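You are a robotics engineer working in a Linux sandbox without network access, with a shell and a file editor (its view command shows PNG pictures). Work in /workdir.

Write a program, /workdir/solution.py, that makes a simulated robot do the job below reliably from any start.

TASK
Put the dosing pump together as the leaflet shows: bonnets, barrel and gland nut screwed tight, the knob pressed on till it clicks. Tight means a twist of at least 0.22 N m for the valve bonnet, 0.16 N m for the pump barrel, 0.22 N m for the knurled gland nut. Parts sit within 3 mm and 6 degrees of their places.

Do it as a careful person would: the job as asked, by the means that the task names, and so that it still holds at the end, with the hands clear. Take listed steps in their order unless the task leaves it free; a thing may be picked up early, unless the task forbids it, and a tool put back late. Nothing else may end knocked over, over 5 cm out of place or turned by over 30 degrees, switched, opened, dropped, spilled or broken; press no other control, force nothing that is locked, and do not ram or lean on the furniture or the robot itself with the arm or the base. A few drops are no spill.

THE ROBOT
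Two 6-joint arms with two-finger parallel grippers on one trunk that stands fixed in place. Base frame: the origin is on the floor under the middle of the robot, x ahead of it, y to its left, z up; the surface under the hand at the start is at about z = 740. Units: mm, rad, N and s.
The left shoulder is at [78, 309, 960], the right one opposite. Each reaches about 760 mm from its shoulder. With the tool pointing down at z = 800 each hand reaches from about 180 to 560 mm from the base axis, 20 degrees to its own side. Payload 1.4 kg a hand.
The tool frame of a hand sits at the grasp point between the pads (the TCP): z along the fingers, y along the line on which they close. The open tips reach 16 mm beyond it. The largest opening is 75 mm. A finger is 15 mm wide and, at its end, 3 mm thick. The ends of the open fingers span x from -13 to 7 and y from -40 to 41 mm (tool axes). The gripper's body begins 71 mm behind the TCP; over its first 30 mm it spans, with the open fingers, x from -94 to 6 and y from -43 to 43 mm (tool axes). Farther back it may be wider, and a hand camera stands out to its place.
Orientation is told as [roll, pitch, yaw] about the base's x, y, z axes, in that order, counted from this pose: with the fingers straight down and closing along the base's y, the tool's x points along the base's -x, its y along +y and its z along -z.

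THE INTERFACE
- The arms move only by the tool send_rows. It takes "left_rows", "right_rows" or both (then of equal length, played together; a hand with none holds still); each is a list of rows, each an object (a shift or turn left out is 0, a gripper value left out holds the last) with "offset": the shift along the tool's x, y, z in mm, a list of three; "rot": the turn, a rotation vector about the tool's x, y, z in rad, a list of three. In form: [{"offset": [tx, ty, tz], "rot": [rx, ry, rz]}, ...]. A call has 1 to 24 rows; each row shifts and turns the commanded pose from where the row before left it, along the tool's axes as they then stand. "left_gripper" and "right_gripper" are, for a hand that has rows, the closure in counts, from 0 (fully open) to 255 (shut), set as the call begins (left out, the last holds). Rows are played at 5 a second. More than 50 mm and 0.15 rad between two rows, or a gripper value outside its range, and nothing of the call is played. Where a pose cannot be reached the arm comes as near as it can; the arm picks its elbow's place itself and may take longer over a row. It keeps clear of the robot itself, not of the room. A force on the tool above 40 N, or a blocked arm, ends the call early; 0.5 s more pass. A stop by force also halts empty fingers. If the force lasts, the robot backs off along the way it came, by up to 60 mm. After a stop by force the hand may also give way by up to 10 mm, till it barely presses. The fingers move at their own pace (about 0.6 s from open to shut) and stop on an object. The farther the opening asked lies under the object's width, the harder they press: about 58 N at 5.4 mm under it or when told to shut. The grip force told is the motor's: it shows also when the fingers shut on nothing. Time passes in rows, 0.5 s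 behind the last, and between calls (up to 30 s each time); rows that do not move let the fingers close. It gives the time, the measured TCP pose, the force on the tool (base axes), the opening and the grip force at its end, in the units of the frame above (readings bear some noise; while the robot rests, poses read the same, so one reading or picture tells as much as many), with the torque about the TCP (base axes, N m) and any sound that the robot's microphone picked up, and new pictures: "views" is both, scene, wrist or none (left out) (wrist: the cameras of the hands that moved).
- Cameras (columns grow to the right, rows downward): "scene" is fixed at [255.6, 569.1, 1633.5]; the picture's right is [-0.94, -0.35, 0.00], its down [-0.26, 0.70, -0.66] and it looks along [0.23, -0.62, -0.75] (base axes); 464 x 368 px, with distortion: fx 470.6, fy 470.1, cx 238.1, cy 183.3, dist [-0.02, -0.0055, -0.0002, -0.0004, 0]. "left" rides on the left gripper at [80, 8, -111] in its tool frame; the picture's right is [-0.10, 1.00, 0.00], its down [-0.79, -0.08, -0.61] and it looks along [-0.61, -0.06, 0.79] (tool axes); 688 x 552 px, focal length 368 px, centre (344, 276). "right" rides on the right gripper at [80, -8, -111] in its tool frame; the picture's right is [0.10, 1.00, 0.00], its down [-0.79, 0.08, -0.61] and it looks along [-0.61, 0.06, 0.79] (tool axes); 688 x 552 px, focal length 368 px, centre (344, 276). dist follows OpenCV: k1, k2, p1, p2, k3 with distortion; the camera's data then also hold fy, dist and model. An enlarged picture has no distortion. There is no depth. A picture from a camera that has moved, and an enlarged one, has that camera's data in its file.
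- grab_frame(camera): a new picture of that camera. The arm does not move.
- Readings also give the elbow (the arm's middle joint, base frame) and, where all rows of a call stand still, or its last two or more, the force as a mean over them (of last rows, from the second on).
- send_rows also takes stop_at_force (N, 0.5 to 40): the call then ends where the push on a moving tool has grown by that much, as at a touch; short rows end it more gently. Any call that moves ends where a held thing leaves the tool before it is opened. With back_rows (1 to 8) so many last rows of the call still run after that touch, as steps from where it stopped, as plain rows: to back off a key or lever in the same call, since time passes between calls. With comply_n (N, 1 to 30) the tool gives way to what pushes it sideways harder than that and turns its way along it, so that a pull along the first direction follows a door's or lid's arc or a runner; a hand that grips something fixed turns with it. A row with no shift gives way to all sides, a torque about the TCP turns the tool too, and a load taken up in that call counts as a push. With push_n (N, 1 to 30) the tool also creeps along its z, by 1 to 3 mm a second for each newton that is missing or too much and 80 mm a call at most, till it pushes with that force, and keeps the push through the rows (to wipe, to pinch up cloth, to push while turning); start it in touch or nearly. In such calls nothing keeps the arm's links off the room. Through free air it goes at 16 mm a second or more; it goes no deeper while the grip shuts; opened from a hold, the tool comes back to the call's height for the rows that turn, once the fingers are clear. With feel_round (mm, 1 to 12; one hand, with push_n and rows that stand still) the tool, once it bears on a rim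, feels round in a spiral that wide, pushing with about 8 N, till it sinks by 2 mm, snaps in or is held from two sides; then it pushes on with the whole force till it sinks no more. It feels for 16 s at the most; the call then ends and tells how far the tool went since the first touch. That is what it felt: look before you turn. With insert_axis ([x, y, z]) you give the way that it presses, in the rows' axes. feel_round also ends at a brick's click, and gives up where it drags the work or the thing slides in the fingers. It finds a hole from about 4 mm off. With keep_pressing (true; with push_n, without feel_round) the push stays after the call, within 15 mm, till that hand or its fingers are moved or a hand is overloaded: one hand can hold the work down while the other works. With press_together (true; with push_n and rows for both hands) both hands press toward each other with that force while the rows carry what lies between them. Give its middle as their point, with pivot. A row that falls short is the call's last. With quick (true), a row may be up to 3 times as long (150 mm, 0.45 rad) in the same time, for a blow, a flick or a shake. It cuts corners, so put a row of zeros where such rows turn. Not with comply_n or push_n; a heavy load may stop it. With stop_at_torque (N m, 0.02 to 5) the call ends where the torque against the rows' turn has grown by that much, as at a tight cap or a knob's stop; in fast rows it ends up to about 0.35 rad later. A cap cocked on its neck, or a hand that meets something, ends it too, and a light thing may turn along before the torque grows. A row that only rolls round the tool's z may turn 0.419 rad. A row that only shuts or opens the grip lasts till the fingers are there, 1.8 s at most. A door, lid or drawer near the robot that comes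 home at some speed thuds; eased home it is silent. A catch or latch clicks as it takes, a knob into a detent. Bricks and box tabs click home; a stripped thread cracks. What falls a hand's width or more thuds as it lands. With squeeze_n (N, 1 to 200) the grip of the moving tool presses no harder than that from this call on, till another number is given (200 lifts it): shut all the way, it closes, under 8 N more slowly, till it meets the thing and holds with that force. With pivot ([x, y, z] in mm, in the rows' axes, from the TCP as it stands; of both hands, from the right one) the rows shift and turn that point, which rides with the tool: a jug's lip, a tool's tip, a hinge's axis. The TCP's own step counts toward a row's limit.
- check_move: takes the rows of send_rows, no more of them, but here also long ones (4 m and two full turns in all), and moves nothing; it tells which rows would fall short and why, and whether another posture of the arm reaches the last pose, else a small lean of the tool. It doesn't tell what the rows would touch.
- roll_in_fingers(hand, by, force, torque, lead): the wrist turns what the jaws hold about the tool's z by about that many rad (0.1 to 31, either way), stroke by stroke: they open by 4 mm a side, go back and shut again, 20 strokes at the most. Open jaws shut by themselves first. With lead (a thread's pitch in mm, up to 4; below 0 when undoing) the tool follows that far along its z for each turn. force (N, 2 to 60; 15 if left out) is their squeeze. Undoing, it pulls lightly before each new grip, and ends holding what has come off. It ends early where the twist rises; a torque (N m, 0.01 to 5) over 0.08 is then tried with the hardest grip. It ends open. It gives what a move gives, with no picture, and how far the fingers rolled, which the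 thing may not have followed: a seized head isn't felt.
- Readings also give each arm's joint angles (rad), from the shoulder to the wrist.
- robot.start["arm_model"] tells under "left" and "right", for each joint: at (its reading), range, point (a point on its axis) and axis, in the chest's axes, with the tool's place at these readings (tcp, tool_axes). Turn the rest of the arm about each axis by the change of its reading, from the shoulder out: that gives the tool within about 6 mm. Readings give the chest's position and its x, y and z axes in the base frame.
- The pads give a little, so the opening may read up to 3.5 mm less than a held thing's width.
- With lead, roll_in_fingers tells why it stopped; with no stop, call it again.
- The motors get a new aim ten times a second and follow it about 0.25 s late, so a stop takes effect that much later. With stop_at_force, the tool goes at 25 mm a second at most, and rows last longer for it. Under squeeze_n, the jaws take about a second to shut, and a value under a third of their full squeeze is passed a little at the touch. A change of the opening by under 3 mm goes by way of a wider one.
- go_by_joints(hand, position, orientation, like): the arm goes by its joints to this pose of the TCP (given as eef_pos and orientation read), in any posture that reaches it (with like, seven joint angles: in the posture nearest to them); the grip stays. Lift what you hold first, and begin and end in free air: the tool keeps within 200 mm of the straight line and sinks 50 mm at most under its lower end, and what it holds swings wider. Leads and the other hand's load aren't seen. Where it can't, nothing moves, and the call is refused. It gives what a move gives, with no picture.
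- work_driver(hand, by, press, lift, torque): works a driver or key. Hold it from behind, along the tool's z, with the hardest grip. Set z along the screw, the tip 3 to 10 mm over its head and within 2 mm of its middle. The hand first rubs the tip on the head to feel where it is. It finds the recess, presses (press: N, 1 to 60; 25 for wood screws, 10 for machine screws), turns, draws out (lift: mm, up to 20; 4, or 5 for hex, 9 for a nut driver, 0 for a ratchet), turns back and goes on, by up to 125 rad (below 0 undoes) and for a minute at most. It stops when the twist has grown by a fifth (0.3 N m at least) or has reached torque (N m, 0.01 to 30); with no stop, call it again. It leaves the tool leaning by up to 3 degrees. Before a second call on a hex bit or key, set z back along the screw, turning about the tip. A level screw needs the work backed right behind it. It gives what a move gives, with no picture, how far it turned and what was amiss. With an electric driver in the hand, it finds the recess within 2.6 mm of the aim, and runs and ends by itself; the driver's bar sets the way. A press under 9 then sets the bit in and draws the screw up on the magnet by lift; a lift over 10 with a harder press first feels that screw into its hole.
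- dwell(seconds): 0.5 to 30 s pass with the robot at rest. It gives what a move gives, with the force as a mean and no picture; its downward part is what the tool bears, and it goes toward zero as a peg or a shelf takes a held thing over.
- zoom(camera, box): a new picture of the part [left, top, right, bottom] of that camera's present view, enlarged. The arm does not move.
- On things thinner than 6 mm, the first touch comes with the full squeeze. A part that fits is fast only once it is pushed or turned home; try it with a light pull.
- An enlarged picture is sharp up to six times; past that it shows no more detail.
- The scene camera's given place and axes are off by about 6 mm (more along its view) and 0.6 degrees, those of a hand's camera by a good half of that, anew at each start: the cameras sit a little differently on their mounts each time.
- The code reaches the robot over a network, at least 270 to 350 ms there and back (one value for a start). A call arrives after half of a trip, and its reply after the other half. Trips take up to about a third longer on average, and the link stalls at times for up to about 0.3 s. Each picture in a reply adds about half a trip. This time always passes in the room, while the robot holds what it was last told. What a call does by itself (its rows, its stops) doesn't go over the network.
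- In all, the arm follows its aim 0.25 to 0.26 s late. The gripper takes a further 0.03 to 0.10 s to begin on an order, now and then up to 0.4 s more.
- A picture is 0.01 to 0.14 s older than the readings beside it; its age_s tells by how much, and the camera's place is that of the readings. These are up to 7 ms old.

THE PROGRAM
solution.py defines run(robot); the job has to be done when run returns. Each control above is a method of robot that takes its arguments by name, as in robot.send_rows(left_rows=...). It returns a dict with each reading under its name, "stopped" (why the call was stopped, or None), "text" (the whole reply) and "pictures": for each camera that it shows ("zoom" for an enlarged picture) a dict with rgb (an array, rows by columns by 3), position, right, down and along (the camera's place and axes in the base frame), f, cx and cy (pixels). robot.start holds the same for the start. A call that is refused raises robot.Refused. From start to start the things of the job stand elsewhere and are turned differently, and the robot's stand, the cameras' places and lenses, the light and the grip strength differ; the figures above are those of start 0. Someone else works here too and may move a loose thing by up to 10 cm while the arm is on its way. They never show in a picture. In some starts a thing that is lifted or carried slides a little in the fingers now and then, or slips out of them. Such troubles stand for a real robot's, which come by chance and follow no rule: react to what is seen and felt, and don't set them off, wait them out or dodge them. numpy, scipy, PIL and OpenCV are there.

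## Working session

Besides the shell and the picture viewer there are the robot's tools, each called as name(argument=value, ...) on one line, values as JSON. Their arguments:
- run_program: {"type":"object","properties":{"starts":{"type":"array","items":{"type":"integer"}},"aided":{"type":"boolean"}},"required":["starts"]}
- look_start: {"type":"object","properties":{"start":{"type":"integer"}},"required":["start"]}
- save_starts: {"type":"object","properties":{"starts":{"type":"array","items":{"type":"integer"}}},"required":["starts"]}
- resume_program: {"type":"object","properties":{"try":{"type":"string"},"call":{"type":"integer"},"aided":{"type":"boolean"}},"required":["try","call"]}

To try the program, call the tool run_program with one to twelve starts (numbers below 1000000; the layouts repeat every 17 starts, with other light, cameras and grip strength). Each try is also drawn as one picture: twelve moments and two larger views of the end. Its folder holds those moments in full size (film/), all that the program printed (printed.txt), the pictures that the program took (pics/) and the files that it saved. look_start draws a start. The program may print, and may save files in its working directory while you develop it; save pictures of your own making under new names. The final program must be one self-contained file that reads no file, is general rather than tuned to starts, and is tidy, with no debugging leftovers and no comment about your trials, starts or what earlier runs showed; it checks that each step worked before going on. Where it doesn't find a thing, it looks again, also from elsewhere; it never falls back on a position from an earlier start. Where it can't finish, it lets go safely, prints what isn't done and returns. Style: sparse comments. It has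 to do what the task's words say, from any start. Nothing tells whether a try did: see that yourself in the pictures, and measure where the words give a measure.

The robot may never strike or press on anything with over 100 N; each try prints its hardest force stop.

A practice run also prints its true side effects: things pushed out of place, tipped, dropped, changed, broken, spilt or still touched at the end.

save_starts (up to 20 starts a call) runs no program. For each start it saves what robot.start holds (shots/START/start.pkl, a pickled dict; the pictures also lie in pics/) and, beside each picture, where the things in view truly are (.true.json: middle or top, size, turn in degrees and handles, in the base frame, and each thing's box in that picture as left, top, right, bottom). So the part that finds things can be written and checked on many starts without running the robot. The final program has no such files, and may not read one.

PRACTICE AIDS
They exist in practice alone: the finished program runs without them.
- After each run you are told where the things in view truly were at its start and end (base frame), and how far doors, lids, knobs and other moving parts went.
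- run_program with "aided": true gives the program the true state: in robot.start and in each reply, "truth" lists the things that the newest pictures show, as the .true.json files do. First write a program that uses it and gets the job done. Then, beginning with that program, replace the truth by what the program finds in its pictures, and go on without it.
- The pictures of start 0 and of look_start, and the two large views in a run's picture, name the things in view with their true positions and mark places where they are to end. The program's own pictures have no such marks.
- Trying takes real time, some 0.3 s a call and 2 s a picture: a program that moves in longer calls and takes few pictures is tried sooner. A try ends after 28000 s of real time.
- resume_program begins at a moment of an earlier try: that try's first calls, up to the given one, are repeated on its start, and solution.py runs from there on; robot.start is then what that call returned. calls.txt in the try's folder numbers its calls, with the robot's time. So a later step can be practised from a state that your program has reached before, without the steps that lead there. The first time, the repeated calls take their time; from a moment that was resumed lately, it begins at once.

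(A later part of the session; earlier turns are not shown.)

```bash
cd /workdir; ls; wc -l src/*.py
```

```text
an1.py
an2.py
an3.py
an4.py
an5.py
an6.py
an7.py
an8.py
bundle.py
dt.py
dt2.py
ex1.py
ex2.py
ex3.py
ex4.py
ex5.py
ex6.py
ex7.py
fb.py
fit1.py
fit2.py
fit3.py
fitlib.py
lay.py
lib.py
mont.py
pics
rect.py
runs
shapes0.py
shapes1.py
shots
solution.py
src
start0
t5.py
t_kin.py
t_reach.py
v
  130 src/arm.py
   29 src/dev.py
   41 src/ex0.py
  125 src/kin.py
  104 src/shapes.py
  245 src/vision.py
  165 src/world.py
  839 total
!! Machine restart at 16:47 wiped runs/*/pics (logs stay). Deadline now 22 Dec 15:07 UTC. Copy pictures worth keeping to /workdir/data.
src/shapes.py (Shape/Coil/SHAPES), src/vision.py (View, candidates, fit_fingers, mask_fingers); lib.py = offline loader (exec's src modules). Finger tip x +-5.8, z 15, 2.9 thick; FINGER sections in vision.py.
Use q=ik(reading) (more precise than joint readings). Nominal mount [80.3,+-8,-111].
```

```bash
cd /workdir; cat src/kin.py src/shapes.py
```

```text
from collections import namedtuple

import numpy as np
import cv2
from scipy.linalg import block_diag
from scipy.spatial.transform import Rotation

DOWN = np.diag([-1.0, 1.0, -1.0])
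UP = np.array([0.0, 0.0, 1.0])
JOINTS = [0, 1, 3, 4, 5, 6]
TABLE = 740.0
rad = np.radians
norm = np.linalg.norm


def unit(v):
    return v / norm(v, axis=-1, keepdims=True)


def skew(v):
    return np.cross(np.eye(3), np.asarray(v, float)[..., None, :])


def rot(v):
    K, angle = skew(v), norm(v, axis=-1)[..., None, None]
    return np.eye(3) + np.sinc(angle / np.pi) * K + .5 * np.sinc(angle / 2 / np.pi) ** 2 * K @ K


def rotvec(R):
    return Rotation.from_matrix(R).as_rotvec()


def pose(R, p):
    T = np.zeros(np.broadcast_shapes(np.shape(R)[:-2], np.shape(p)[:-1]) + (4, 4))
    T[..., :3, :3], T[..., :3, 3], T[..., 3, 3] = R, p, 1
    return T


def shifted(T, by):
    return pose(T[..., :3, :3], T[..., :3, 3] + by)


def twisted(T, twist):
    return pose(rot(twist[..., 3:]) @ T[..., :3, :3], T[..., :3, 3] + twist[..., :3])


def inv(T):
    return pose(T[:3, :3].T, -T[:3, :3].T @ T[:3, 3])


def apply(T, P):
    P = np.asarray(P, float)
    return P @ np.swapaxes(T[..., :3, :3], -1, -2) + (T[..., :3, 3] if P.ndim == 1 else T[..., None, :3, 3])


def attitude(heading, lean):
    """Tool axes with level jaws; the hand camera looks toward the heading, the fingers lean that way."""
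    return rot(np.multiply.outer(heading, UP)) @ rot(np.multiply.outer(lean, [0, -1, 0])) @ DOWN


class Chain:
    def __init__(self, model, chest):
        pick = lambda key: np.array(model[key], float)[JOINTS]
        self.at, self.range = pick("at"), pick("range")
        self.point, self.axis = pick("point") + chest, unit(pick("axis"))
        self.home = pose(nearest_rotation(np.array(model["tool_axes"], float).T), np.array(model["tcp"]) + chest)
        p, a = self.point, self.axis
        self.base = p[0, :2]
        out = np.cross(a[1], UP)
        self.azimuth = np.arctan2(out[1], out[0])
        z = self.home[:3, 2]
        wrist = p[4] + a[4] * ((p[3] - p[4]) @ a[4])
        flat = np.array([[(x - p[0]) @ out, x[2]] for x in (p[1], p[2], p[3], wrist)])
        self.shoulder = flat[0]
        links = np.diff(flat, axis=0)
        self.length = norm(links, axis=1)
        self.wrist = apply(inv(self.home), wrist)
        self.signs = np.array([a[0, 2], 1, 1, 1, np.sign(a[4] @ np.cross(a[1], z)), np.sign(a[5] @ z)])
        self.zero = np.zeros(6)
        self.zero = self.at - self.ik(self.home)[0]

    def fk(self, q, frames=False):
        """The tool's pose for one posture or a stack of them; with frames, also each joint's point and axis."""
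        T, points, axes = np.broadcast_to(np.eye(4), q.shape[:-1] + (4, 4)), [], []
        for p, a, d in zip(self.point, self.axis, np.moveaxis(q - self.at, -1, 0)):
            points.append(T[..., :3, :3] @ p + T[..., :3, 3])
            axes.append(T[..., :3, :3] @ a)
            R = rot(np.multiply.outer(d, a))
            T = T @ pose(R, p - R @ p)
        return (T @ self.home, np.stack(points, -2), np.stack(axes, -2)) if frames else T @ self.home

    def ik(self, T):
        """Joint angles for one pose or a stack of them, and the stretch of the elbow (1 is straight)."""
        R, p = T[..., :3, :3], T[..., :3, 3]
        w = p + R @ self.wrist
        d = w[..., :2] - self.base
        az = np.arctan2(d[..., 1], d[..., 0])
        out = np.stack([np.cos(az), np.sin(az), 0 * az], -1)
        side = np.cross(UP, out)
        z = R[..., 2]
        a4 = np.arctan2((z * out).sum(-1), z[..., 2]) % (2 * np.pi)
        swing = -np.arcsin(np.clip((z * side).sum(-1), -1, 1))
        l2, l3, l4 = self.length
        r = norm(d, axis=-1) - self.shoulder[0] - l4 * np.sin(a4)
        h = w[..., 2] - self.shoulder[1] - l4 * np.cos(a4)
        span = np.hypot(r, h)
        bend = np.arccos(np.clip((span ** 2 - l2 ** 2 - l3 ** 2) / (2 * l2 * l3), -1, 1))
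        a2 = np.arctan2(r, h) - np.arctan2(l3 * np.sin(bend), l2 + l3 * np.cos(bend))
        hinge = unit(np.cross(side, z))
        roll = np.arctan2(-(hinge * R[..., 1]).sum(-1), (hinge * R[..., 0]).sum(-1))
        q = np.stack([az, a2, bend, a4 - a2 - bend, swing, roll], -1) * self.signs + self.zero
        return q, span / (l2 + l3)


def nearest_rotation(M):
    u, _, vt = np.linalg.svd(M)
    return u @ vt


def read_pose(reply, hand):
    return pose(Rotation.from_euler("xyz", reply[hand + "_orientation"]).as_matrix() @ DOWN, reply[hand + "_eef_pos"])


def camera_pose(picture):
    return pose(nearest_rotation(np.array([picture[k] for k in ("right", "down", "along")]).T), picture["position"])


# Outlines of the round parts: radius, height, strength of the rim there, strength of the wall that follows.
PROFILES = {
    "seat": [(4.5, 0, .5, 0), (5.5, 0, .5, 0), (7, 2.5, .5, 1), (7, 8, 0, 0), (14, 8, 1, 1), (14, 16.45, 1, 0),
             (13.5, 17, 0, 0), (6.15, 17, 1, 0), (4.5, 15, .7, 0)],
    "poppet": [(0, 0, 0, 0), (2.8, 0, .3, 0), (3.9, 1.7, .5, 1), (3.9, 14, 0, 0), (9.5, 14, 1, 1), (9.5, 23, 1, 0),
               (4, 23, .3, 1), (4, 28, .3, 1), (2.6, 30, .5, 0), (0, 30, 0, 0)],
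    "spring": [(5.3, 0, 0, 0), (6.9, 0, 0, 0), (6.9, 16, 0, 0), (5.3, 16, 0, 0)],
    "ring": [(13.65, 1.2, .5, 0), (15, 0, 0, 0), (19.5, .5, 1, 1), (19.5, 7.55, 1, 0), (19, 8, 0, 0), (15, 8, .5, 0),
             (13.65, 6.75, 1, 0)],
    "bush": [(6.65, 0, .5, 0), (14, 0, 0, 0), (15.8, 1.8, .5, 1), (15.8, 7, 0, 0), (19, 7, 1, 1), (19, 15, 1, 0),
             (6.65, 15, 1, 0)],
    "knob": [(0, 0, 0, 0), (13, 1, 1, 1), (13, 19, 1, 1), (11, 22, 1, 0), (0, 22, 0, 0)],
    "nut": [(20, 0, .5, 0), (25, 1.3, .3, .3), (25, 23.5, .5, 0), (23.5, 25, 1, 0), (8.77, 25, 1, 0),
            (8.77, 22.1, .5, 0), (20, 22, 0, 0)],
    "barrel": [(16.5, 0, 0, 0), (25.3, .2, .3, .3), (25.3, 20.8, .4, 0), (20, 24.8, 1, .5), (20, 66, .7, 0),
               (19, 68, 0, 0), (20, 70, .5, 0), (19, 72, 0, 0), (20, 74, .5, 0), (19, 76, 0, 0), (20, 78, .7, 0),
               (18.6, 80, 0, 0), (17.8, 80, 1, 0), (16.5, 77.9, 1, 0)],
    "bonnet": [(17, 0, .3, 0), (21, 0, .3, .3), (20.7, 23, .4, 0), (15, 25.7, 1, .5), (15, 49.4, 1, 0),
               (13.45, 51.5, .7, 0), (6.2, 51.5, .3, .3), (7, 60, 0, .3), (7.1, 64.8, .3, 1), (6.15, 69.5, 1, 0),
               (4.05, 69.5, 1, 0), (4, 40, 0, 0)],
    "piston": [(0, 0, 0, 0), (15, 0, 0, 0), (16, 2, 1, 1), (16, 8, 1, 1), (16, 11, 1, 1), (16, 19.2, 1, 0),
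               (15.5, 20, 0, 0), (6, 20, 0, .7), (6, 103.2, .5, 0), (4.5, 105, .5, 0), (0, 105, 0, 0)],
    "port": [(7.6, 0, 0, 0), (14.5, 0, 0, 0), (16, 2, .5, 0), (14.5, 4, 0, 0), (16, 6, .7, 0), (14.5, 8, 0, 0),
             (16, 10, .7, 0), (14.5, 12, 0, 0), (16, 14, 1, 0), (14.6, 16, 1, 0), (9.2, 16, 1, 0), (7.6, 14.35, 1, 0)],
    "boss": [(5, 0, 0, 0), (18.5, 0, 0, 0), (20, 2, .5, 0), (18.5, 4, 0, 0), (20, 6, .7, 0), (18.5, 8, 0, 0),
             (20, 10, .7, 0), (18.5, 12, 0, 0), (20, 14, 1, 0), (18.6, 16, .5, 0), (13, 15.6, .3, .5), (13, 19.5, 1, 0),
             (11.35, 21.5, 1, 0), (4.97, 21.5, 1, 0)],
}
PAINT = {"seat": "white", "bush": "white", "piston": "white", "poppet": "red", "ring": "yellow", "knob": "black",
         "spring": "sparkle"}


class Shape:
    """A part that is round about its z axis, and what it shows to an eye in its x-z plane."""
    GRID = 0.1

    def __init__(self, kind):
        self.kind, self.paint = kind, PAINT.get(kind, "grey")
        self.profile = np.array(PROFILES[kind], float)
        self.radius, self.height = self.profile[:, :2].max(0)
        self.size = np.hypot(self.radius, self.height / 2)
        solid = np.zeros((int(self.height / self.GRID) + 3, int(self.radius / self.GRID) + 3), np.uint8)
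        corners = np.round((self.profile[:, :2] / self.GRID + [0, 1]) * 16).astype(np.int32)
        self.solid = cv2.erode(cv2.fillPoly(solid, [corners], 1, shift=4), np.ones((3, 3))) > 0
        self.aspects = {}

    def inside(self, P):
        r = np.minimum(np.hypot(P[..., 0], P[..., 1]) / self.GRID + .5, self.solid.shape[1] - 1)
        z = np.clip(P[..., 2] / self.GRID + 1.5, 0, self.solid.shape[0] - 1)
        return self.solid[z.astype(int), r.astype(int)]

    def edges(self, eye):
        rows = []
        for (r, z, rim, wall), (r1, z1, _, _) in zip(self.profile, np.roll(self.profile, -1, 0)):
            if rim:
                a = np.linspace(0, 2 * np.pi, int(max(12, 5 * r)), endpoint=False)
                c, s, one = np.cos(a), np.sin(a), np.ones(len(a))
                rows.append(np.c_[r * c, r * s, z * one, -s, c, 0 * one, rim * one])
            c = (r + (r1 - r) / (z1 - z) * (eye[2] - z)) / eye[0] if wall else 1
            if abs(c) < 1:
                n = int(max(2, abs(z1 - z) / 1.25))
                t = (np.arange(n)[:, None] + .5) / n
                for s in np.sqrt(1 - c * c) * np.array([1, -1]):
                    a, b = np.array([r * c, r * s, z]), np.array([r1 * c, r1 * s, z1])
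                    rows.append(np.c_[a + t * (b - a), np.tile(np.r_[unit(b - a), wall], (n, 1))])
        E = np.vstack(rows)
        steps = np.r_[np.geomspace(.3, 5, 12), np.arange(6, 100.)]
        return E[~self.inside(E[:, None, :3] + steps[:, None] * unit(eye - E[:, :3])[:, None]).any(1)]

    def aspect(self, step):
        """Edges (place, direction, strength), points on the face and points just beside it, from 3 * step degrees."""
        if step not in self.aspects:
            a = np.radians(np.clip(3 * step, .5, 179.5))
            toward, middle = np.array([np.sin(a), 0, np.cos(a)]), np.array([0, 0, self.height / 2])
            eye = middle + 220 * toward
            cell = np.sqrt(self.radius * self.size) / 6
            u = np.arange(-self.size * 1.3 - 6, self.size * 1.3 + 6, cell)
            plane = middle + u[:, None, None] * np.cross([0, 1, 0], toward) + u[None, :, None] * [0, 1, 0]
            rays = plane[:, :, None] + unit(plane - eye)[:, :, None] * np.arange(-self.size * 1.2, self.size * 1.2, .7)[:, None]
            hit = self.inside(rays)
            first = np.take_along_axis(rays, hit.argmax(2)[..., None, None], 2)[:, :, 0]
            hit = hit.any(2)
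            gap = cv2.distanceTransform(np.uint8(~hit), cv2.DIST_L2, 3) * cell
            face = first[hit]
            if self.kind == "piston":
                face = face[face[:, 2] < 21]
            if self.paint == "grey":
                ends = ~self.inside(face + [0, 0, 2 * np.sign(toward[2])])
                face = face[ends] if ends.sum() > 5 else face
            self.aspects[step] = self.edges(eye), face, plane[(gap > 2.5) & (gap < 2.5 + 1.5 * cell)]
        return self.aspects[step]


class Coil(Shape):
    def edges(self, eye):
        a = np.linspace(0, 2 * np.pi, 30, endpoint=False)
        c, s, one = np.cos(a), np.sin(a), np.ones(len(a))
        E = np.vstack([np.c_[6.1 * c, 6.1 * s, z * one, -s, c, 0 * one, one] for z in np.linspace(.8, 15.2, 7)])
        return E[(E[:, 0] > -1.5) | (np.abs(E[:, 2] - (15.2 if eye[2] > 8 else .8)) < .1)]


SHAPES = {kind: (Coil if kind == "spring" else Shape)(kind) for kind in PROFILES}
```

```bash
cd /workdir; cat src/vision.py
```

```text
def sample(image, uv):
    flat = np.float32(uv).reshape(-1, 2)
    flat = np.resize(flat, (-(-len(flat) // 1024), 1024, 2))
    out = cv2.remap(image, flat, None, cv2.INTER_LINEAR, borderMode=cv2.BORDER_REPLICATE)
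    return out.reshape(-1, *image.shape[2:])[:uv.size // 2].reshape(uv.shape[:-1] + image.shape[2:])


def ramp(x, low, high):
    return np.clip((x - low) / (high - low), 0, 1)


def thin(points, count):
    return points[np.linspace(0, len(points) - 1, min(count, len(points))).astype(int)]


def facing(middle, axis):
    """Axes of a round part with its x turned to the camera, and the step of the angle it is seen from."""
    toward = -unit(middle)
    cos = (toward * axis).sum(-1)
    x = unit(toward - cos[..., None] * axis + 1e-9)
    axes = np.stack([x, np.cross(axis, x), axis + 0 * x], -1)
    return axes, np.round(np.degrees(np.arccos(np.clip(cos, -1, 1))) / 3).astype(int)


Sight = namedtuple("Sight", "shape middle axis covariance score")


class View:
    """A picture from a hand camera; all places are in the camera's own frame."""

    def __init__(self, rgb, f, centre, free, table):
        self.rgb, self.f, self.centre, self.table = np.float32(rgb), f, centre, np.float32(table)
        self.free = np.pad(free[2:-2, 2:-2], 2)
        self.smooth = cv2.GaussianBlur(self.rgb, (0, 0), 0.7)
        self.maps, self.smaller = {}, {}

    def pixel(self, P):
        return P[..., :2] / np.maximum(P[..., 2:], 1) * self.f + self.centre

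    def ray(self, uv):
        d = (uv - self.centre) / self.f
        return np.concatenate([d, np.ones_like(d[..., :1])], -1)

    def shows(self, uv):
        h, w = self.free.shape
        i = np.clip(uv + .5, 0, [w - 1, h - 1]).astype(int)
        return self.free[i[..., 1], i[..., 0]] > 0

    def reduced(self, distance, density):
        """The picture scaled down to about so many pixels per mm at that distance."""
        k = int(max(1, round(self.f / distance / density)))
        if k > 1 and k not in self.smaller:
            h, w = (n // k for n in self.free.shape)
            rgb = cv2.resize(self.rgb[:h * k, :w * k], (w, h), interpolation=cv2.INTER_AREA)
            free = self.free[k // 2:h * k:k, k // 2:w * k:k]
            self.smaller[k] = View(rgb, self.f / k, (self.centre + .5) / k - .5, free, self.table)
        return self.smaller.get(k, self)

    def map(self, name):
        if not self.maps:
            gx, gy = (cv2.Sobel(self.smooth, -1, k, 1 - k, scale=1 / 8) for k in (1, 0))
            light = (self.smooth.mean(2) + 30) ** 2
            xx, xy, yy = ((a * b).sum(2) / light for a, b in ((gx, gx), (gx, gy), (gy, gy)))
            power = [np.sqrt(np.maximum(xx * np.cos(a) ** 2 + xy * np.sin(2 * a) + yy * np.sin(a) ** 2, 0))
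                     for a in np.float32(np.arange(8) * np.pi / 8)]
            lines = [np.maximum(power[k] - 1.5 * power[k - 4], 0) for k in range(8)]
            lines = np.array([cv2.GaussianBlur(cv2.dilate(g / (g + .04), np.ones((3, 3))), (0, 0), 1) for g in lines])
            r, g, b = np.moveaxis(self.smooth / self.table * np.float32([.58, .78, 1]), 2, 0)
            blue, top = (b - r) / (b + r + .15), np.maximum(np.maximum(r, g), b)
            grey = ramp(blue, .15, .08) * ramp(blue, -.22, -.12)
            warm, green = ramp(blue, -.15, -.3), (g - b) / np.maximum(r - b, .05)
            rough = np.sqrt(xx + yy)
            self.maps = {"lines": lines - .7 * lines.mean(0), "white": grey * ramp(top, .6, 1),
                         "grey": grey * ramp(top, .3, .5), "black": ramp(top, .36, .2),
                         "red": warm * ramp(green, .45, .3), "yellow": warm * ramp(green, .45, .6),
                         "table": ramp(blue, .1, .17) * ramp(top, .25, .4) * ramp(rough, .12, .05),
                         "sparkle": cv2.GaussianBlur(ramp(rough, .05, .25), (0, 0), .8)}
        return self.maps[name]

    def scores(self, shape, middles, axis, count, coarse=False):
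        """How well the edges, the colour and the colour just outside match with the part's middle at each place."""
        axes, steps = facing(middles, axis)
        steps = steps // 2 * 2
        out = np.zeros((len(middles), 3))
        lines, paint = self.map("lines"), self.map(shape.paint)
        for step in np.unique(steps):
            pick = steps == step
            E, face, halo = shape.aspect(step)
            turn = np.float32(axes[pick].transpose(1, 0, 2))
            middle = np.float32(middles[pick].T[..., None])

            def pixels(P):
                X, Y, Z = turn @ np.float32(P - [0, 0, shape.height / 2]).T + middle
                k = np.float32(self.f) / np.maximum(Z, 1)
                return X * k + np.float32(self.centre[0]), Y * k + np.float32(self.centre[1])

            def cells(u, v):
                h, w = self.free.shape
                i = np.clip(v + .5, 0, h - 1).astype(np.int32) * w + np.clip(u + .5, 0, w - 1).astype(np.int32)
                return i, self.free.ravel()[i]

            E = thin(E[E[:, 6] >= .5 * coarse], count)
            (u, v), (u1, v1) = pixels(E[:, :3]), pixels(E[:, :3] + E[:, 3:6])
            way = (np.arctan2(v1 - v, u1 - u) * (8 / np.pi) + 12.5).astype(np.int32) & 7
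            i, seen = cells(u, v)
            weight = np.float32(E[:, 6])
            total = np.maximum(seen @ weight, .8 * weight.sum())
            out[pick, 0] = lines.ravel()[way * self.free.size + i] * seen @ weight / total
            for k, P in ((1, thin(face, count // 2)), (2, thin(halo, count // 3))):
                i, seen = cells(*pixels(P))
                out[pick, k] = (paint.ravel()[i] * seen).sum(1) / np.maximum(seen.sum(1), .7 * len(P))
        return out

    def nearest_edges(self, uv, normal, reach):
        steps = np.arange(-reach - 1, reach + 1.1, .5)
        line = uv[:, None] + steps[:, None] * normal[:, None]
        along = (normal[:, ::-1] * [1, -1])[:, None]
        colour = sum(sample(self.smooth, line + k * along) for k in (-1.2, 0, 1.2)) / 3
        slope = norm(colour[:, 2:] - colour[:, :-2], axis=-1)
        a, b, c, steps = slope[:, :-2], slope[:, 1:-1], slope[:, 2:], steps[2:-2]
        strength = b / (b + .06 * (colour[:, 2:-2].mean(-1) + 30)) * ((b >= a) & (b > c))
        best = np.arange(len(uv)), (strength * np.exp(-.5 * (steps / (.6 * reach)) ** 2)).argmax(1)
        a, b, c = a[best], b[best], c[best]
        return steps[best[1]] + np.clip(.25 * (a - c) / np.minimum(a - 2 * b + c, -1e-9), -.5, .5), strength[best]

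    def pull(self, P, D, weight, about, reach):
        """Normal equations for the shift and the turn about a point that lay these edge points on the picture's."""
        uv = self.pixel(P)
        normal = unit(self.pixel(P + .01 * D) - uv + 1e-12)[:, ::-1] * [1, -1]
        seen = self.shows(uv) * weight
        miss, strength = self.nearest_edges(uv, normal, reach)
        G = self.f / P[:, 2:] * np.c_[normal, -(normal * P[:, :2]).sum(1) / P[:, 2]]
        score = (seen * strength * np.exp(-.5 * miss ** 2)).sum() / max(seen.sum(), .6 * weight.sum())
        return np.c_[G, np.cross(P - about, G)], miss, seen * strength, score

    def refine(self, shape, middle, axis, slack, tilt=0.05, depth=0.05):
        """Fit a part that is within `slack` mm of the place given."""
        start = np.r_[middle, axis]
        ray, distance = unit(middle), norm(middle)
        prior = np.zeros((6, 6))
        prior[:3, :3] = np.eye(3) / 30 ** 2 + np.outer(ray, ray) / (depth * distance) ** 2
        prior[3:, 3:] = np.eye(3) / tilt ** 2
        first = max(2.5, slack * self.f / distance)
        for reach in np.r_[np.geomspace(first, 2, 3 + int(first > 5)), 2, 2]:
            axes, step = facing(middle, axis)
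            E = shape.aspect(int(step))[0]
            P = (E[:, :3] - [0, 0, shape.height / 2]) @ axes.T + middle
            J, miss, weight, score = self.pull(P, E[:, 3:6] @ axes.T, E[:, 6], middle, reach)
            J[:, 3:] = np.cross(J[:, 3:], axis)
            x, H = robust_step(J, miss, weight, reach, prior, np.r_[middle, axis] - start)
            middle, axis = middle + x[:3], unit(axis + x[3:])
        ray, distance = unit(middle), norm(middle)
        floor = np.diag([.12 ** 2] * 3 + [.006 ** 2] * 3) * 1.0
        floor[:3, :3] += np.outer(ray, ray) * distance ** 2 * (.005 ** 2 + (.2 * distance / self.f / shape.radius) ** 2)
        return Sight(shape, middle, axis, np.linalg.inv(H) + floor, score)


def robust_step(J, miss, weight, reach, prior, drift):
    x = np.zeros(J.shape[1])
    for _ in range(3):
        w = weight / (1 + ((miss - J @ x) / (.3 * reach)) ** 2) * min(1, 40 / max(weight.sum(), 1)) / .35 ** 2
        H = J.T @ (J * w[:, None]) + prior
        x = np.linalg.solve(H, J.T @ (w * miss) - prior @ drift)
    return x, H


def peaks(places, values, spacing, count, least):
    values, out = values.copy(), []
    while len(out) < count and len(values) and values.max() > least:
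        out.append(values.argmax())
        values[norm(places - places[out[-1]], axis=1) < spacing] = -np.inf
    return out


def merit(shape, scores):
    edges, paint, halo = np.moveaxis(scores, -1, 0)
    if shape.paint == "sparkle":
        return .3 * edges + paint - halo
    return edges + .3 * paint - (0 if shape.paint == "grey" else .3 * halo)


def candidates(view, shape, up, drop, axis, count, region):
    """Likely places, within a region, for the middle of a part that lies `drop` below the camera."""
    h, w = view.free.shape
    uv = np.stack(np.meshgrid(np.arange(3, w - 3, 2), np.arange(3, h - 3, 2)), -1).reshape(-1, 2)
    width = int(shape.size * view.f / drop) * 2 + 1
    likely = cv2.blur(view.map(shape.paint), (width, width)) > (.04 if shape.kind == "piston" else .12)
    uv = uv[(likely & (view.free > 0))[uv[:, 1], uv[:, 0]]]
    rays = view.ray(uv)
    middles = rays * (drop / np.maximum(-rays @ up, 1e-3))[:, None]
    middles = middles[region(middles)]
    if len(middles) > 1500:
        rough = merit(shape, view.scores(shape, middles, axis, 20, coarse=True))
        middles = middles[np.argsort(-rough)[:1500]]
    rough = merit(shape, view.scores(shape, middles, axis, 90))
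    return [(rough[i], middles[i]) for i in peaks(middles, rough, shape.radius, count, .2)]


# Sections of a finger: tool z, near and far tool x, thickness.
FINGER = np.array([(15, 6, -6, 3), (0, 7, -18, 4.6), (-20, 7, -34, 8), (-36, 7, -46, 14.5), (-52, 8, -60, 24),
                   (-70, 8, -70, 24)])


def finger_edges(width):
    near, far = np.array([5.8, 0, 14.9]), np.array([-5.85, 0, 14.9])
    lines = [(near + [0, 2.9, 0], [7, 4.55, 0], 20), (near, near + [0, 2.9, 0], 4), (near, far, 12),
             (far, [-25.6, 0, -10], 30)]
    E = np.vstack([np.c_[np.linspace(a, b, n + 4)[2:-2] + [0, width / 2, 0], np.tile(unit(np.subtract(b, a)), (n, 1))]
                   for a, b, n in lines])
    E = np.vstack([E, E * [1, -1, 1, 1, -1, 1]])
    return E[:, :3], E[:, 3:]


def mask_fingers(view, tool, width, margin):
    """Mark the gripper in the view; `tool` is the tool's pose in the camera's frame."""
    hulls = [[(x, y, z) for x in (8, -60) for y in (-70, 70) for z in (-62, -75)]]
    for side in (1, -1):
        for pair in zip(FINGER, FINGER[1:]):
            hulls.append([(x, side * (width / 2 + y), z) for z, *xs, thick in pair for x in xs for y in (0, thick)])
    mask = np.zeros_like(view.free)
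    for hull in hulls:
        cv2.fillConvexPoly(mask, cv2.convexHull(np.int32(view.pixel(apply(tool, hull)))), 1)
    mask[int(max(0, view.pixel(apply(tool, [8, 0, -62]))[1])):] = 1
    grow = int(margin * view.f / 140) * 2 + 1
    return 1 - cv2.dilate(mask, np.ones((grow, grow)))


def fit_fingers(view, tool, width):
    """The tool's pose in the camera's frame, as the open fingers show it; and how well they matched."""
    P, D = finger_edges(width)
    small = view.reduced(140, 1.5)
    grid = np.arange(-9, 9.1, .6)
    shifts = np.stack(np.meshgrid(grid, grid, np.arange(-12, 13, 3.)), -1).reshape(-1, 1, 3)
    Q, way = apply(tool, P), small.pixel(apply(tool, P + D)) - small.pixel(apply(tool, P))
    way = np.round(np.arctan2(way[:, 1], way[:, 0]) * 8 / np.pi + 4).astype(int) % 8
    i = np.clip(small.pixel(Q + shifts) + .5, 0, np.array(small.free.shape[::-1]) - 1).astype(int)
    x = np.r_[shifts[small.map("lines")[way, i[..., 1], i[..., 0]].mean(1).argmax(), 0], 0, 0, 0]
    prior = np.diag(1 / np.r_[3, 3, 5, [.006] * 3] ** 2)
    for reach in (8, 5, 3, 2, 2):
        T = pose(rot(x[3:]), x[:3]) @ tool
        J, miss, weight, score = view.pull(apply(T, P), D @ T[:3, :3].T, np.ones(len(P)), x[:3], reach)
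        x = x + robust_step(J, miss, weight, reach, prior, x)[0]
    return pose(rot(x[3:]), x[:3]) @ tool, score
```

```bash
cd /workdir; cat src/world.py src/arm.py src/dev.py ex7.py
```

```text
class Rig:
    """An arm's true geometry: the chain of its readings, and the errors that the hand camera reveals."""
    # Joint offsets, sag under the hand's weight, gear play, shift of the shoulder, tilt of the camera.
    MEAN = np.r_[np.zeros(6), rad([0, 1, 3, 7, 9, 0]), np.zeros(12)]
    SPREAD = np.r_[rad([1.5, 1.5, 1.5, 2.5, 2.5, 2.5]), rad([.01, 2, 2.5, 3, 4, .01]), rad([.08] * 6), [8, 8, 6], rad([.3] * 3)]
    WOBBLE = np.r_[[.4] * 3, rad([.12] * 3)]

    def __init__(self, world, start, hand):
        self.world, self.slot = world, world.add(self.MEAN, self.SPREAD)
        self.chain = Chain(start["arm_model"][hand], np.array(start["chest position"]))
        self.told_mount = inv(read_pose(start, hand)) @ camera_pose(start["pictures"][hand])
        self.finger_mount = self.told_mount
        self.last = None

    @property
    def errors(self):
        return self.world.x[self.slot]

    @property
    def mount(self):
        tilt = pose(rot(self.errors[21:]), [0, 0, 0])
        return tilt @ self.finger_mount

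    def levers(self, q):
        T, points, axes = self.chain.fk(q, True)
        return (np.cross(apply(T, [-44, 0, -110])[..., None, :] - points, -UP) * axes).sum(-1) / 1000

    def bend(self, q, sense):
        """What the joints' true angles exceed their readings by."""
        return self.errors[:6] + self.errors[6:12] * self.levers(q) + self.errors[12:18] * sense

    def touch_up(self, q):
        """The leftover error seen in the newest picture, which holds only near its posture."""
        if self.last is None:
            return np.zeros(6)
        return np.multiply.outer(np.exp(-((q - self.last.q) ** 2).sum(-1) / .4 ** 2), self.last.wobble)

    def tool(self, q, sense=0):
        return twisted(shifted(self.chain.fk(q + self.bend(q, sense)), self.errors[18:21]), self.touch_up(q))

    def joints(self, T, sense=0):
        """The readings at which the tool truly has this pose, and the stretch of the elbow."""
        T = shifted(T, -self.errors[18:21])
        q = self.chain.ik(T)[0] - self.errors[:6]
        true, stretch = self.chain.ik(twisted(T, -self.touch_up(q)))
        return true - self.bend(true - self.bend(q, 0), sense), stretch

    def linear(self, q, sense):
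        """The tool's pose, and its shift and turn for each error term."""
        T, points, axes = self.chain.fk(q + self.bend(q, sense), True)
        turn = np.c_[np.cross(axes, T[:3, 3] - points), axes]
        twists = np.vstack([turn, turn * self.levers(q)[:, None], turn * sense[:, None], np.eye(6)[:3],
                            np.c_[np.zeros((3, 3)), T[:3, :3].T]])
        return shifted(T, self.errors[18:21]), twists


class Thing:
    def __init__(self, world, shape, middle, axis, floor=None):
        """`floor` is the height of what it stands on, if that is known."""
        self.world, self.shape, self.kind, self.axis, self.floor = world, shape, shape.kind, axis, floor
        self.rest = None if floor is None else floor + shape.height / 2
        self.slot = world.add(middle, [200, 200, 50])
        self.scores = []

    @property
    def middle(self):
        return self.world.x[self.slot]

    @property
    def bottom(self):
        return self.middle - self.axis * self.shape.height / 2


class Look:
    def __init__(self, rig, q, sense, view):
        self.rig, self.q, self.sense, self.view = rig, q, sense, view
        self.sights, self.wobble = [], np.zeros(6)

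    @property
    def camera(self):
        return twisted(self.rig.linear(self.q, self.sense)[0], self.wobble) @ self.rig.mount


class World:
    """Least squares over the arms' errors and the places of the things, from all pictures so far."""
    OPEN = 16

    def __init__(self):
        self.x, self.H, self.b = np.zeros(0), np.zeros((0, 0)), np.zeros(0)
        self.covariance, self.looks, self.standing = np.zeros((0, 0)), [], []

    def add(self, mean, spread):
        n, weight = len(self.x), 1 / np.square(spread)
        self.x, self.b = np.r_[self.x, mean], np.r_[self.b, weight * mean]
        self.H, self.covariance = block_diag(self.H, np.diag(weight)), block_diag(self.covariance, np.diag(1 / weight))
        return slice(n, len(self.x))

    def thing(self, shape, middle, axis=UP, floor=None):
        thing = Thing(self, shape, middle, axis, floor)
        if floor is not None:
            self.standing.append(thing)
        return thing

    def residuals(self, look, sights):
        T, twists = look.rig.linear(look.q, look.sense)
        C = T @ look.rig.mount
        R, misses, motions = C[:3, :3].T, [], []
        J = np.zeros((6 * len(sights), len(self.x)))
        for k, (thing, sight) in enumerate(sights):
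            misses += [sight.middle - R @ (thing.middle - C[:3, 3]), (sight.axis - R @ thing.axis) * (thing.axis[2] == 1)]
            motions.append(np.block([[-R, R @ skew(thing.middle - T[:3, 3])], [0 * R, R @ skew(thing.axis) * (thing.axis[2] == 1)]]))
            J[6 * k:6 * k + 3, thing.slot] = R
        A = np.vstack(motions)
        J[:, look.rig.slot] = A @ twists.T
        return np.concatenate(misses), J, A * Rig.WOBBLE

    def mismatch(self, look, thing, sight):
        r, J, A = self.residuals(look, [(thing, sight)])
        return r @ np.linalg.solve(J @ self.covariance @ J.T + A @ A.T + sight.covariance, r)

    def doubt(self, look, thing):
        """How far the thing may be from where this picture should show it, across the line of sight."""
        _, J, A = self.residuals(look, [(thing, Sight(None, thing.middle, thing.axis, None, 0))])
        across = skew(unit(apply(inv(look.camera), thing.middle)))
        return np.sqrt(np.linalg.eigvalsh(across @ (J @ self.covariance @ J.T + A @ A.T)[:3, :3] @ across.T)[-1])

    def normal(self, look, trust):
        r, J, A = self.residuals(look, look.sights)
        scale = np.ones(len(look.sights))
        for _ in range(1 if trust else 3):
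            W = np.linalg.inv(block_diag(*[s.covariance * k for (_, s), k in zip(look.sights, scale)]) + A @ A.T)
            wobble = A.T @ W @ r
            left = (r - A @ wobble).reshape(-1, 6)
            scale = [1 + e @ np.linalg.solve(s.covariance, e) / 10 for e, (_, s) in zip(left, look.sights)]
        look.wobble = wobble * Rig.WOBBLE
        H = J.T @ W @ J
        return H, J.T @ W @ r + H @ self.x

    def see(self, look, thing, sight):
        look.sights.append((thing, sight))
        thing.scores.append(sight.score)
        if look not in self.looks:
            self.looks.append(look)

    def solve(self, rounds=3):
        while len(self.looks) > self.OPEN:
            H, b = self.normal(self.looks.pop(0), False)
            self.H, self.b = self.H + H, self.b + b
        for k in range(rounds):
            H, b = self.H.copy(), self.b.copy()
            for thing in self.standing:
                z = thing.slot.stop - 1
                weight = 1 / (.3 ** 2 + (self.x[z] - thing.rest) ** 2 * (k > 0) / 3)
                H[z, z] += weight
                b[z] += weight * thing.rest
            for look in self.looks:
                more = self.normal(look, k == 0)
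                H, b = H + more[0], b + more[1]
            self.covariance = np.linalg.inv(H)
            self.x = self.covariance @ b
        for look in self.looks:
            self.normal(look, False)
            look.rig.last = look


# How far each joint trails its command while it moves.
FRICTION = rad([.38, 1.45, 1.1, .6, .6, .6])
ROW_SHIFT, ROW_TURN = 48, 0.145


class Trouble(Exception):
    """A step didn't work out."""


def steps_between(A, B, shift, turn):
    angle = rotvec(A[:3, :3].T @ B[:3, :3])
    n = int(np.ceil(max(norm(B[:3, 3] - A[:3, 3]) / shift, norm(angle) / turn, 1e-6)))
    t = np.arange(1, n + 1)[:, None] / n
    return pose(A[:3, :3] @ rot(t * angle), A[:3, 3] + t * (B[:3, 3] - A[:3, 3]))


class Arm:
    def __init__(self, robot, world, hand):
        self.robot, self.world, self.hand = robot, world, hand
        self.rig = Rig(world, robot.start, hand)
        self.chain, self.side = self.rig.chain, 1 if hand == "left" else -1
        self.sense, self.command, self.table = np.zeros(6), None, np.array([80., 108, 139])
        self.note(robot.start)

    def note(self, reply):
        self.reply, self.q = reply, self.chain.ik(read_pose(reply, self.hand))[0]
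        self.width = reply[self.hand + "_gripper_width"]

    @property
    def pose(self):
        return self.rig.tool(self.q, self.sense)

    def anchor(self):
        """Rows are steps from the commanded pose; a move by the joints makes that pose known."""
        T = shifted(self.chain.fk(self.q), 2 * UP)
        angles = Rotation.from_matrix(T[:3, :3] @ DOWN).as_euler("xyz")
        self.note(self.robot.go_by_joints(hand=self.hand, position=T[:3, 3].tolist(), orientation=angles.tolist()))
        self.command = T

    def send(self, commands, still=1, opening=None, **options):
        """Play commanded joint angles, one to a row."""
        if self.command is None:
            self.anchor()
        rows = []
        for goal in self.chain.fk(np.reshape(commands, (-1, 6))):
            for T in steps_between(self.command, goal, ROW_SHIFT, ROW_TURN):
                step = inv(self.command) @ T
                rows.append({"offset": step[:3, 3].tolist(), "rot": rotvec(step[:3, :3]).tolist()})
                self.command = T
        rows += [{}] * still
        if opening is not None:
            options[self.hand + "_gripper"] = int(round(255 * (1 - np.clip(opening / 75, 0, 1))))
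        views = options.pop("views", "none")
        for part in np.array_split(np.arange(len(rows)), -(-len(rows) // 24)):
            last = part[-1] == len(rows) - 1
            self.note(self.robot.send_rows(**{self.hand + "_rows": [rows[i] for i in part]}, **options,
                                           views=views if last else "none"))
            if self.reply["stopped"] or "out of reach" in self.reply["text"]:
                self.command = None
                raise Trouble(f"the {self.hand} arm was stopped: {self.reply['stopped'] or 'out of reach'}")

    def lead(self, path):
        """Commands that draw the joints along a path in spite of their friction."""
        commands, before = [], self.q
        for q in path:
            self.sense = np.clip(self.sense + (q - before) / rad(.08), -1, 1)
            commands.append(q + self.sense * FRICTION)
            before = q
        return np.array(commands)

    def paced(self, path, speed, final):
        """A joint path in steps of `speed` mm to a row that shorten to `final` at its end."""
        path = np.vstack([self.q, path])
        T = self.chain.fk(path)
        turns = norm(rotvec(T[:-1, :3, :3].transpose(0, 2, 1) @ T[1:, :3, :3]), axis=1)
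        way = np.r_[0, np.cumsum(np.maximum(norm(np.diff(T[:, :3, 3], axis=0), axis=1), 300 * turns) + 1e-6)]
        left, step = [0], final
        while left[-1] < way[-1]:
            left.append(left[-1] + step)
            step = min(speed, 1.6 * step, max(speed / 3, (way[-1] - left[-1]) / 2))
        marks = way[-1] * (1 - np.array(left[-2::-1]) / left[-1])
        return np.stack([np.interp(marks, way, joint) for joint in path.T], 1)

    def follow(self, path, speed=40, final=4, **options):
        self.send(self.lead(self.paced(path, speed, final)), **options)

    def line(self, T, start=None):
        """Joint angles along the straight way to a true pose."""
        return self.rig.joints(steps_between(self.pose if start is None else start, T, 3, .02), self.sense)[0]

    def look(self, box=None):
        """A picture from the hand camera at rest; with a box, an enlarged part of it."""
        if box is None:
            picture = self.robot.grab_frame(camera=self.hand)["pictures"][self.hand]
        else:
            picture = self.robot.zoom(camera=self.hand, box=[int(n) for n in box])["pictures"]["zoom"]
        return self.develop(picture)

    def develop(self, picture):
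        pixels = picture["rgb"][::4, ::4].reshape(-1, 3).astype(float)
        blue = pixels[(pixels[:, 2] > 1.35 * pixels[:, 0]) & (pixels[:, 2] > 60)]
        if len(blue) > .1 * len(pixels):
            self.table = np.median(blue, 0)
        view = View(picture["rgb"], picture["f"], np.array([picture["cx"], picture["cy"]]) - .5,
                    np.ones(picture["rgb"].shape[:2], np.uint8), self.table)
        view.free &= mask_fingers(view, inv(self.rig.mount), self.width, 1.2)
        q = self.chain.ik(camera_pose(picture) @ inv(self.rig.told_mount))[0]
        return Look(self.rig, q, self.sense.copy(), view)

    def close_up(self, points, margin=8):
        """An enlarged picture of these points of the world."""
        lens = self.robot.start["pictures"][self.hand]
        h, w = lens["rgb"].shape[:2]
        P = apply(inv(self.pose @ self.rig.mount), points)
        uv = P[:, :2] / P[:, 2:] * lens["f"] + [lens["cx"], lens["cy"]]
        half = np.ptp(uv, axis=0) / 2 + margin * lens["f"] / P[:, 2].min()
        half = np.array([w, h]) * np.clip((half / [w, h]).max(), 1 / 12, .5)
        middle = np.clip((uv.min(0) + uv.max(0)) / 2, half, [w, h] - half)
        return self.look(np.round(np.r_[middle - half, middle + half]))

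    def find_fingers(self):
        """Place the camera on the hand by what it shows of the open fingers."""
        view = self.close_up(apply(self.pose, finger_edges(self.width)[0]), 14).view
        view.free[2:-2, 2:-2] = 1
        tool, score = fit_fingers(view, inv(self.rig.told_mount), 75)
        if score > .6:
            self.rig.finger_mount = inv(tool)
        return score > .6
import pickle, time, traceback, os
np.set_printoptions(precision=2, suppress=True, linewidth=200)
LOG = []


def log(*a):
    with open("log.txt", "a") as f:
        print(*[round(x, 2) if isinstance(x, float) else x for x in a], file=f)


class Logged:
    def __init__(self, robot):
        self.robot, self.start, self.Refused, self.log = robot, robot.start, robot.Refused, []
        self.keep("start", {}, robot.start)

    def keep(self, name, kw, r):
        e = {k: v for k, v in r.items() if k != "pictures"}
        e["pictures"] = {c: dict({k: v for k, v in p.items() if k != "rgb"}, jpg=cv2.imencode(".jpg", p["rgb"][..., ::-1], [1, 97, cv2.IMWRITE_JPEG_SAMPLING_FACTOR, cv2.IMWRITE_JPEG_SAMPLING_FACTOR_444])[1]) for c, p in (r.get("pictures") or {}).items()}
        self.log.append((name, kw, e))

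    def save(self):
        pickle.dump(self.log, open("log.pkl", "wb"))

    def __getattr__(self, name):
        def call(**kw):
            r = getattr(self.robot, name)(**kw)
            self.keep(name, kw, r)
            return r
        return call
def viewpoint(arm, target, pitch, distance, heading):
    d = np.array([np.cos(heading) * np.sin(pitch), np.sin(heading) * np.sin(pitch), -np.cos(pitch)])
    R = attitude(heading, pitch - rad(18))
    return pose(R, target - d * distance - R @ arm.rig.mount[:3, 3])
def run(robot):
    robot = Logged(robot)
    try:
        world = World()
        L, R = Arm(robot, world, "left"), Arm(robot, world, "right")
        def go(a, T, **kw): a.follow(np.linspace(a.q, a.rig.joints(T)[0], 30), **kw)
        def park(a): go(a, pose(attitude(a.side * 1.1, 0), [200, 560 * a.side, 990]))
        park(L)
        for a in (R, L):
            for k, (r, az, pitch, dist, psi) in enumerate([(375, 32, 17, 340, -15), (600, 36, 35, 400, 0), (600, 2, 35, 400, 0), (600, -30, 35, 400, 0), (375, -25, 17, 340, 15)]):
                az = rad(az) * a.side
                go(a, viewpoint(a, np.r_[a.chain.base + r * np.array([np.cos(az), np.sin(az)]), 750], rad(pitch), dist, az + rad(psi) * a.side), still=3, views="wrist")
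                if k == 0: log(a.find_fingers())
                tr = robot.log[-1 - (k == 0)][2]["truth"]
                for t in tr:
                    P = apply(inv(a.pose @ a.rig.mount), t["centre"])
                    if "spring" in t["name"] and abs(P[0] / P[2]) < .75 and -.65 < P[1] / P[2] < -.1:
                        a.close_up(np.array([t["centre"]]), 45)
            park(a)
    except Exception:
        print(traceback.format_exc()[-700:])
    finally:
        robot.save()
```

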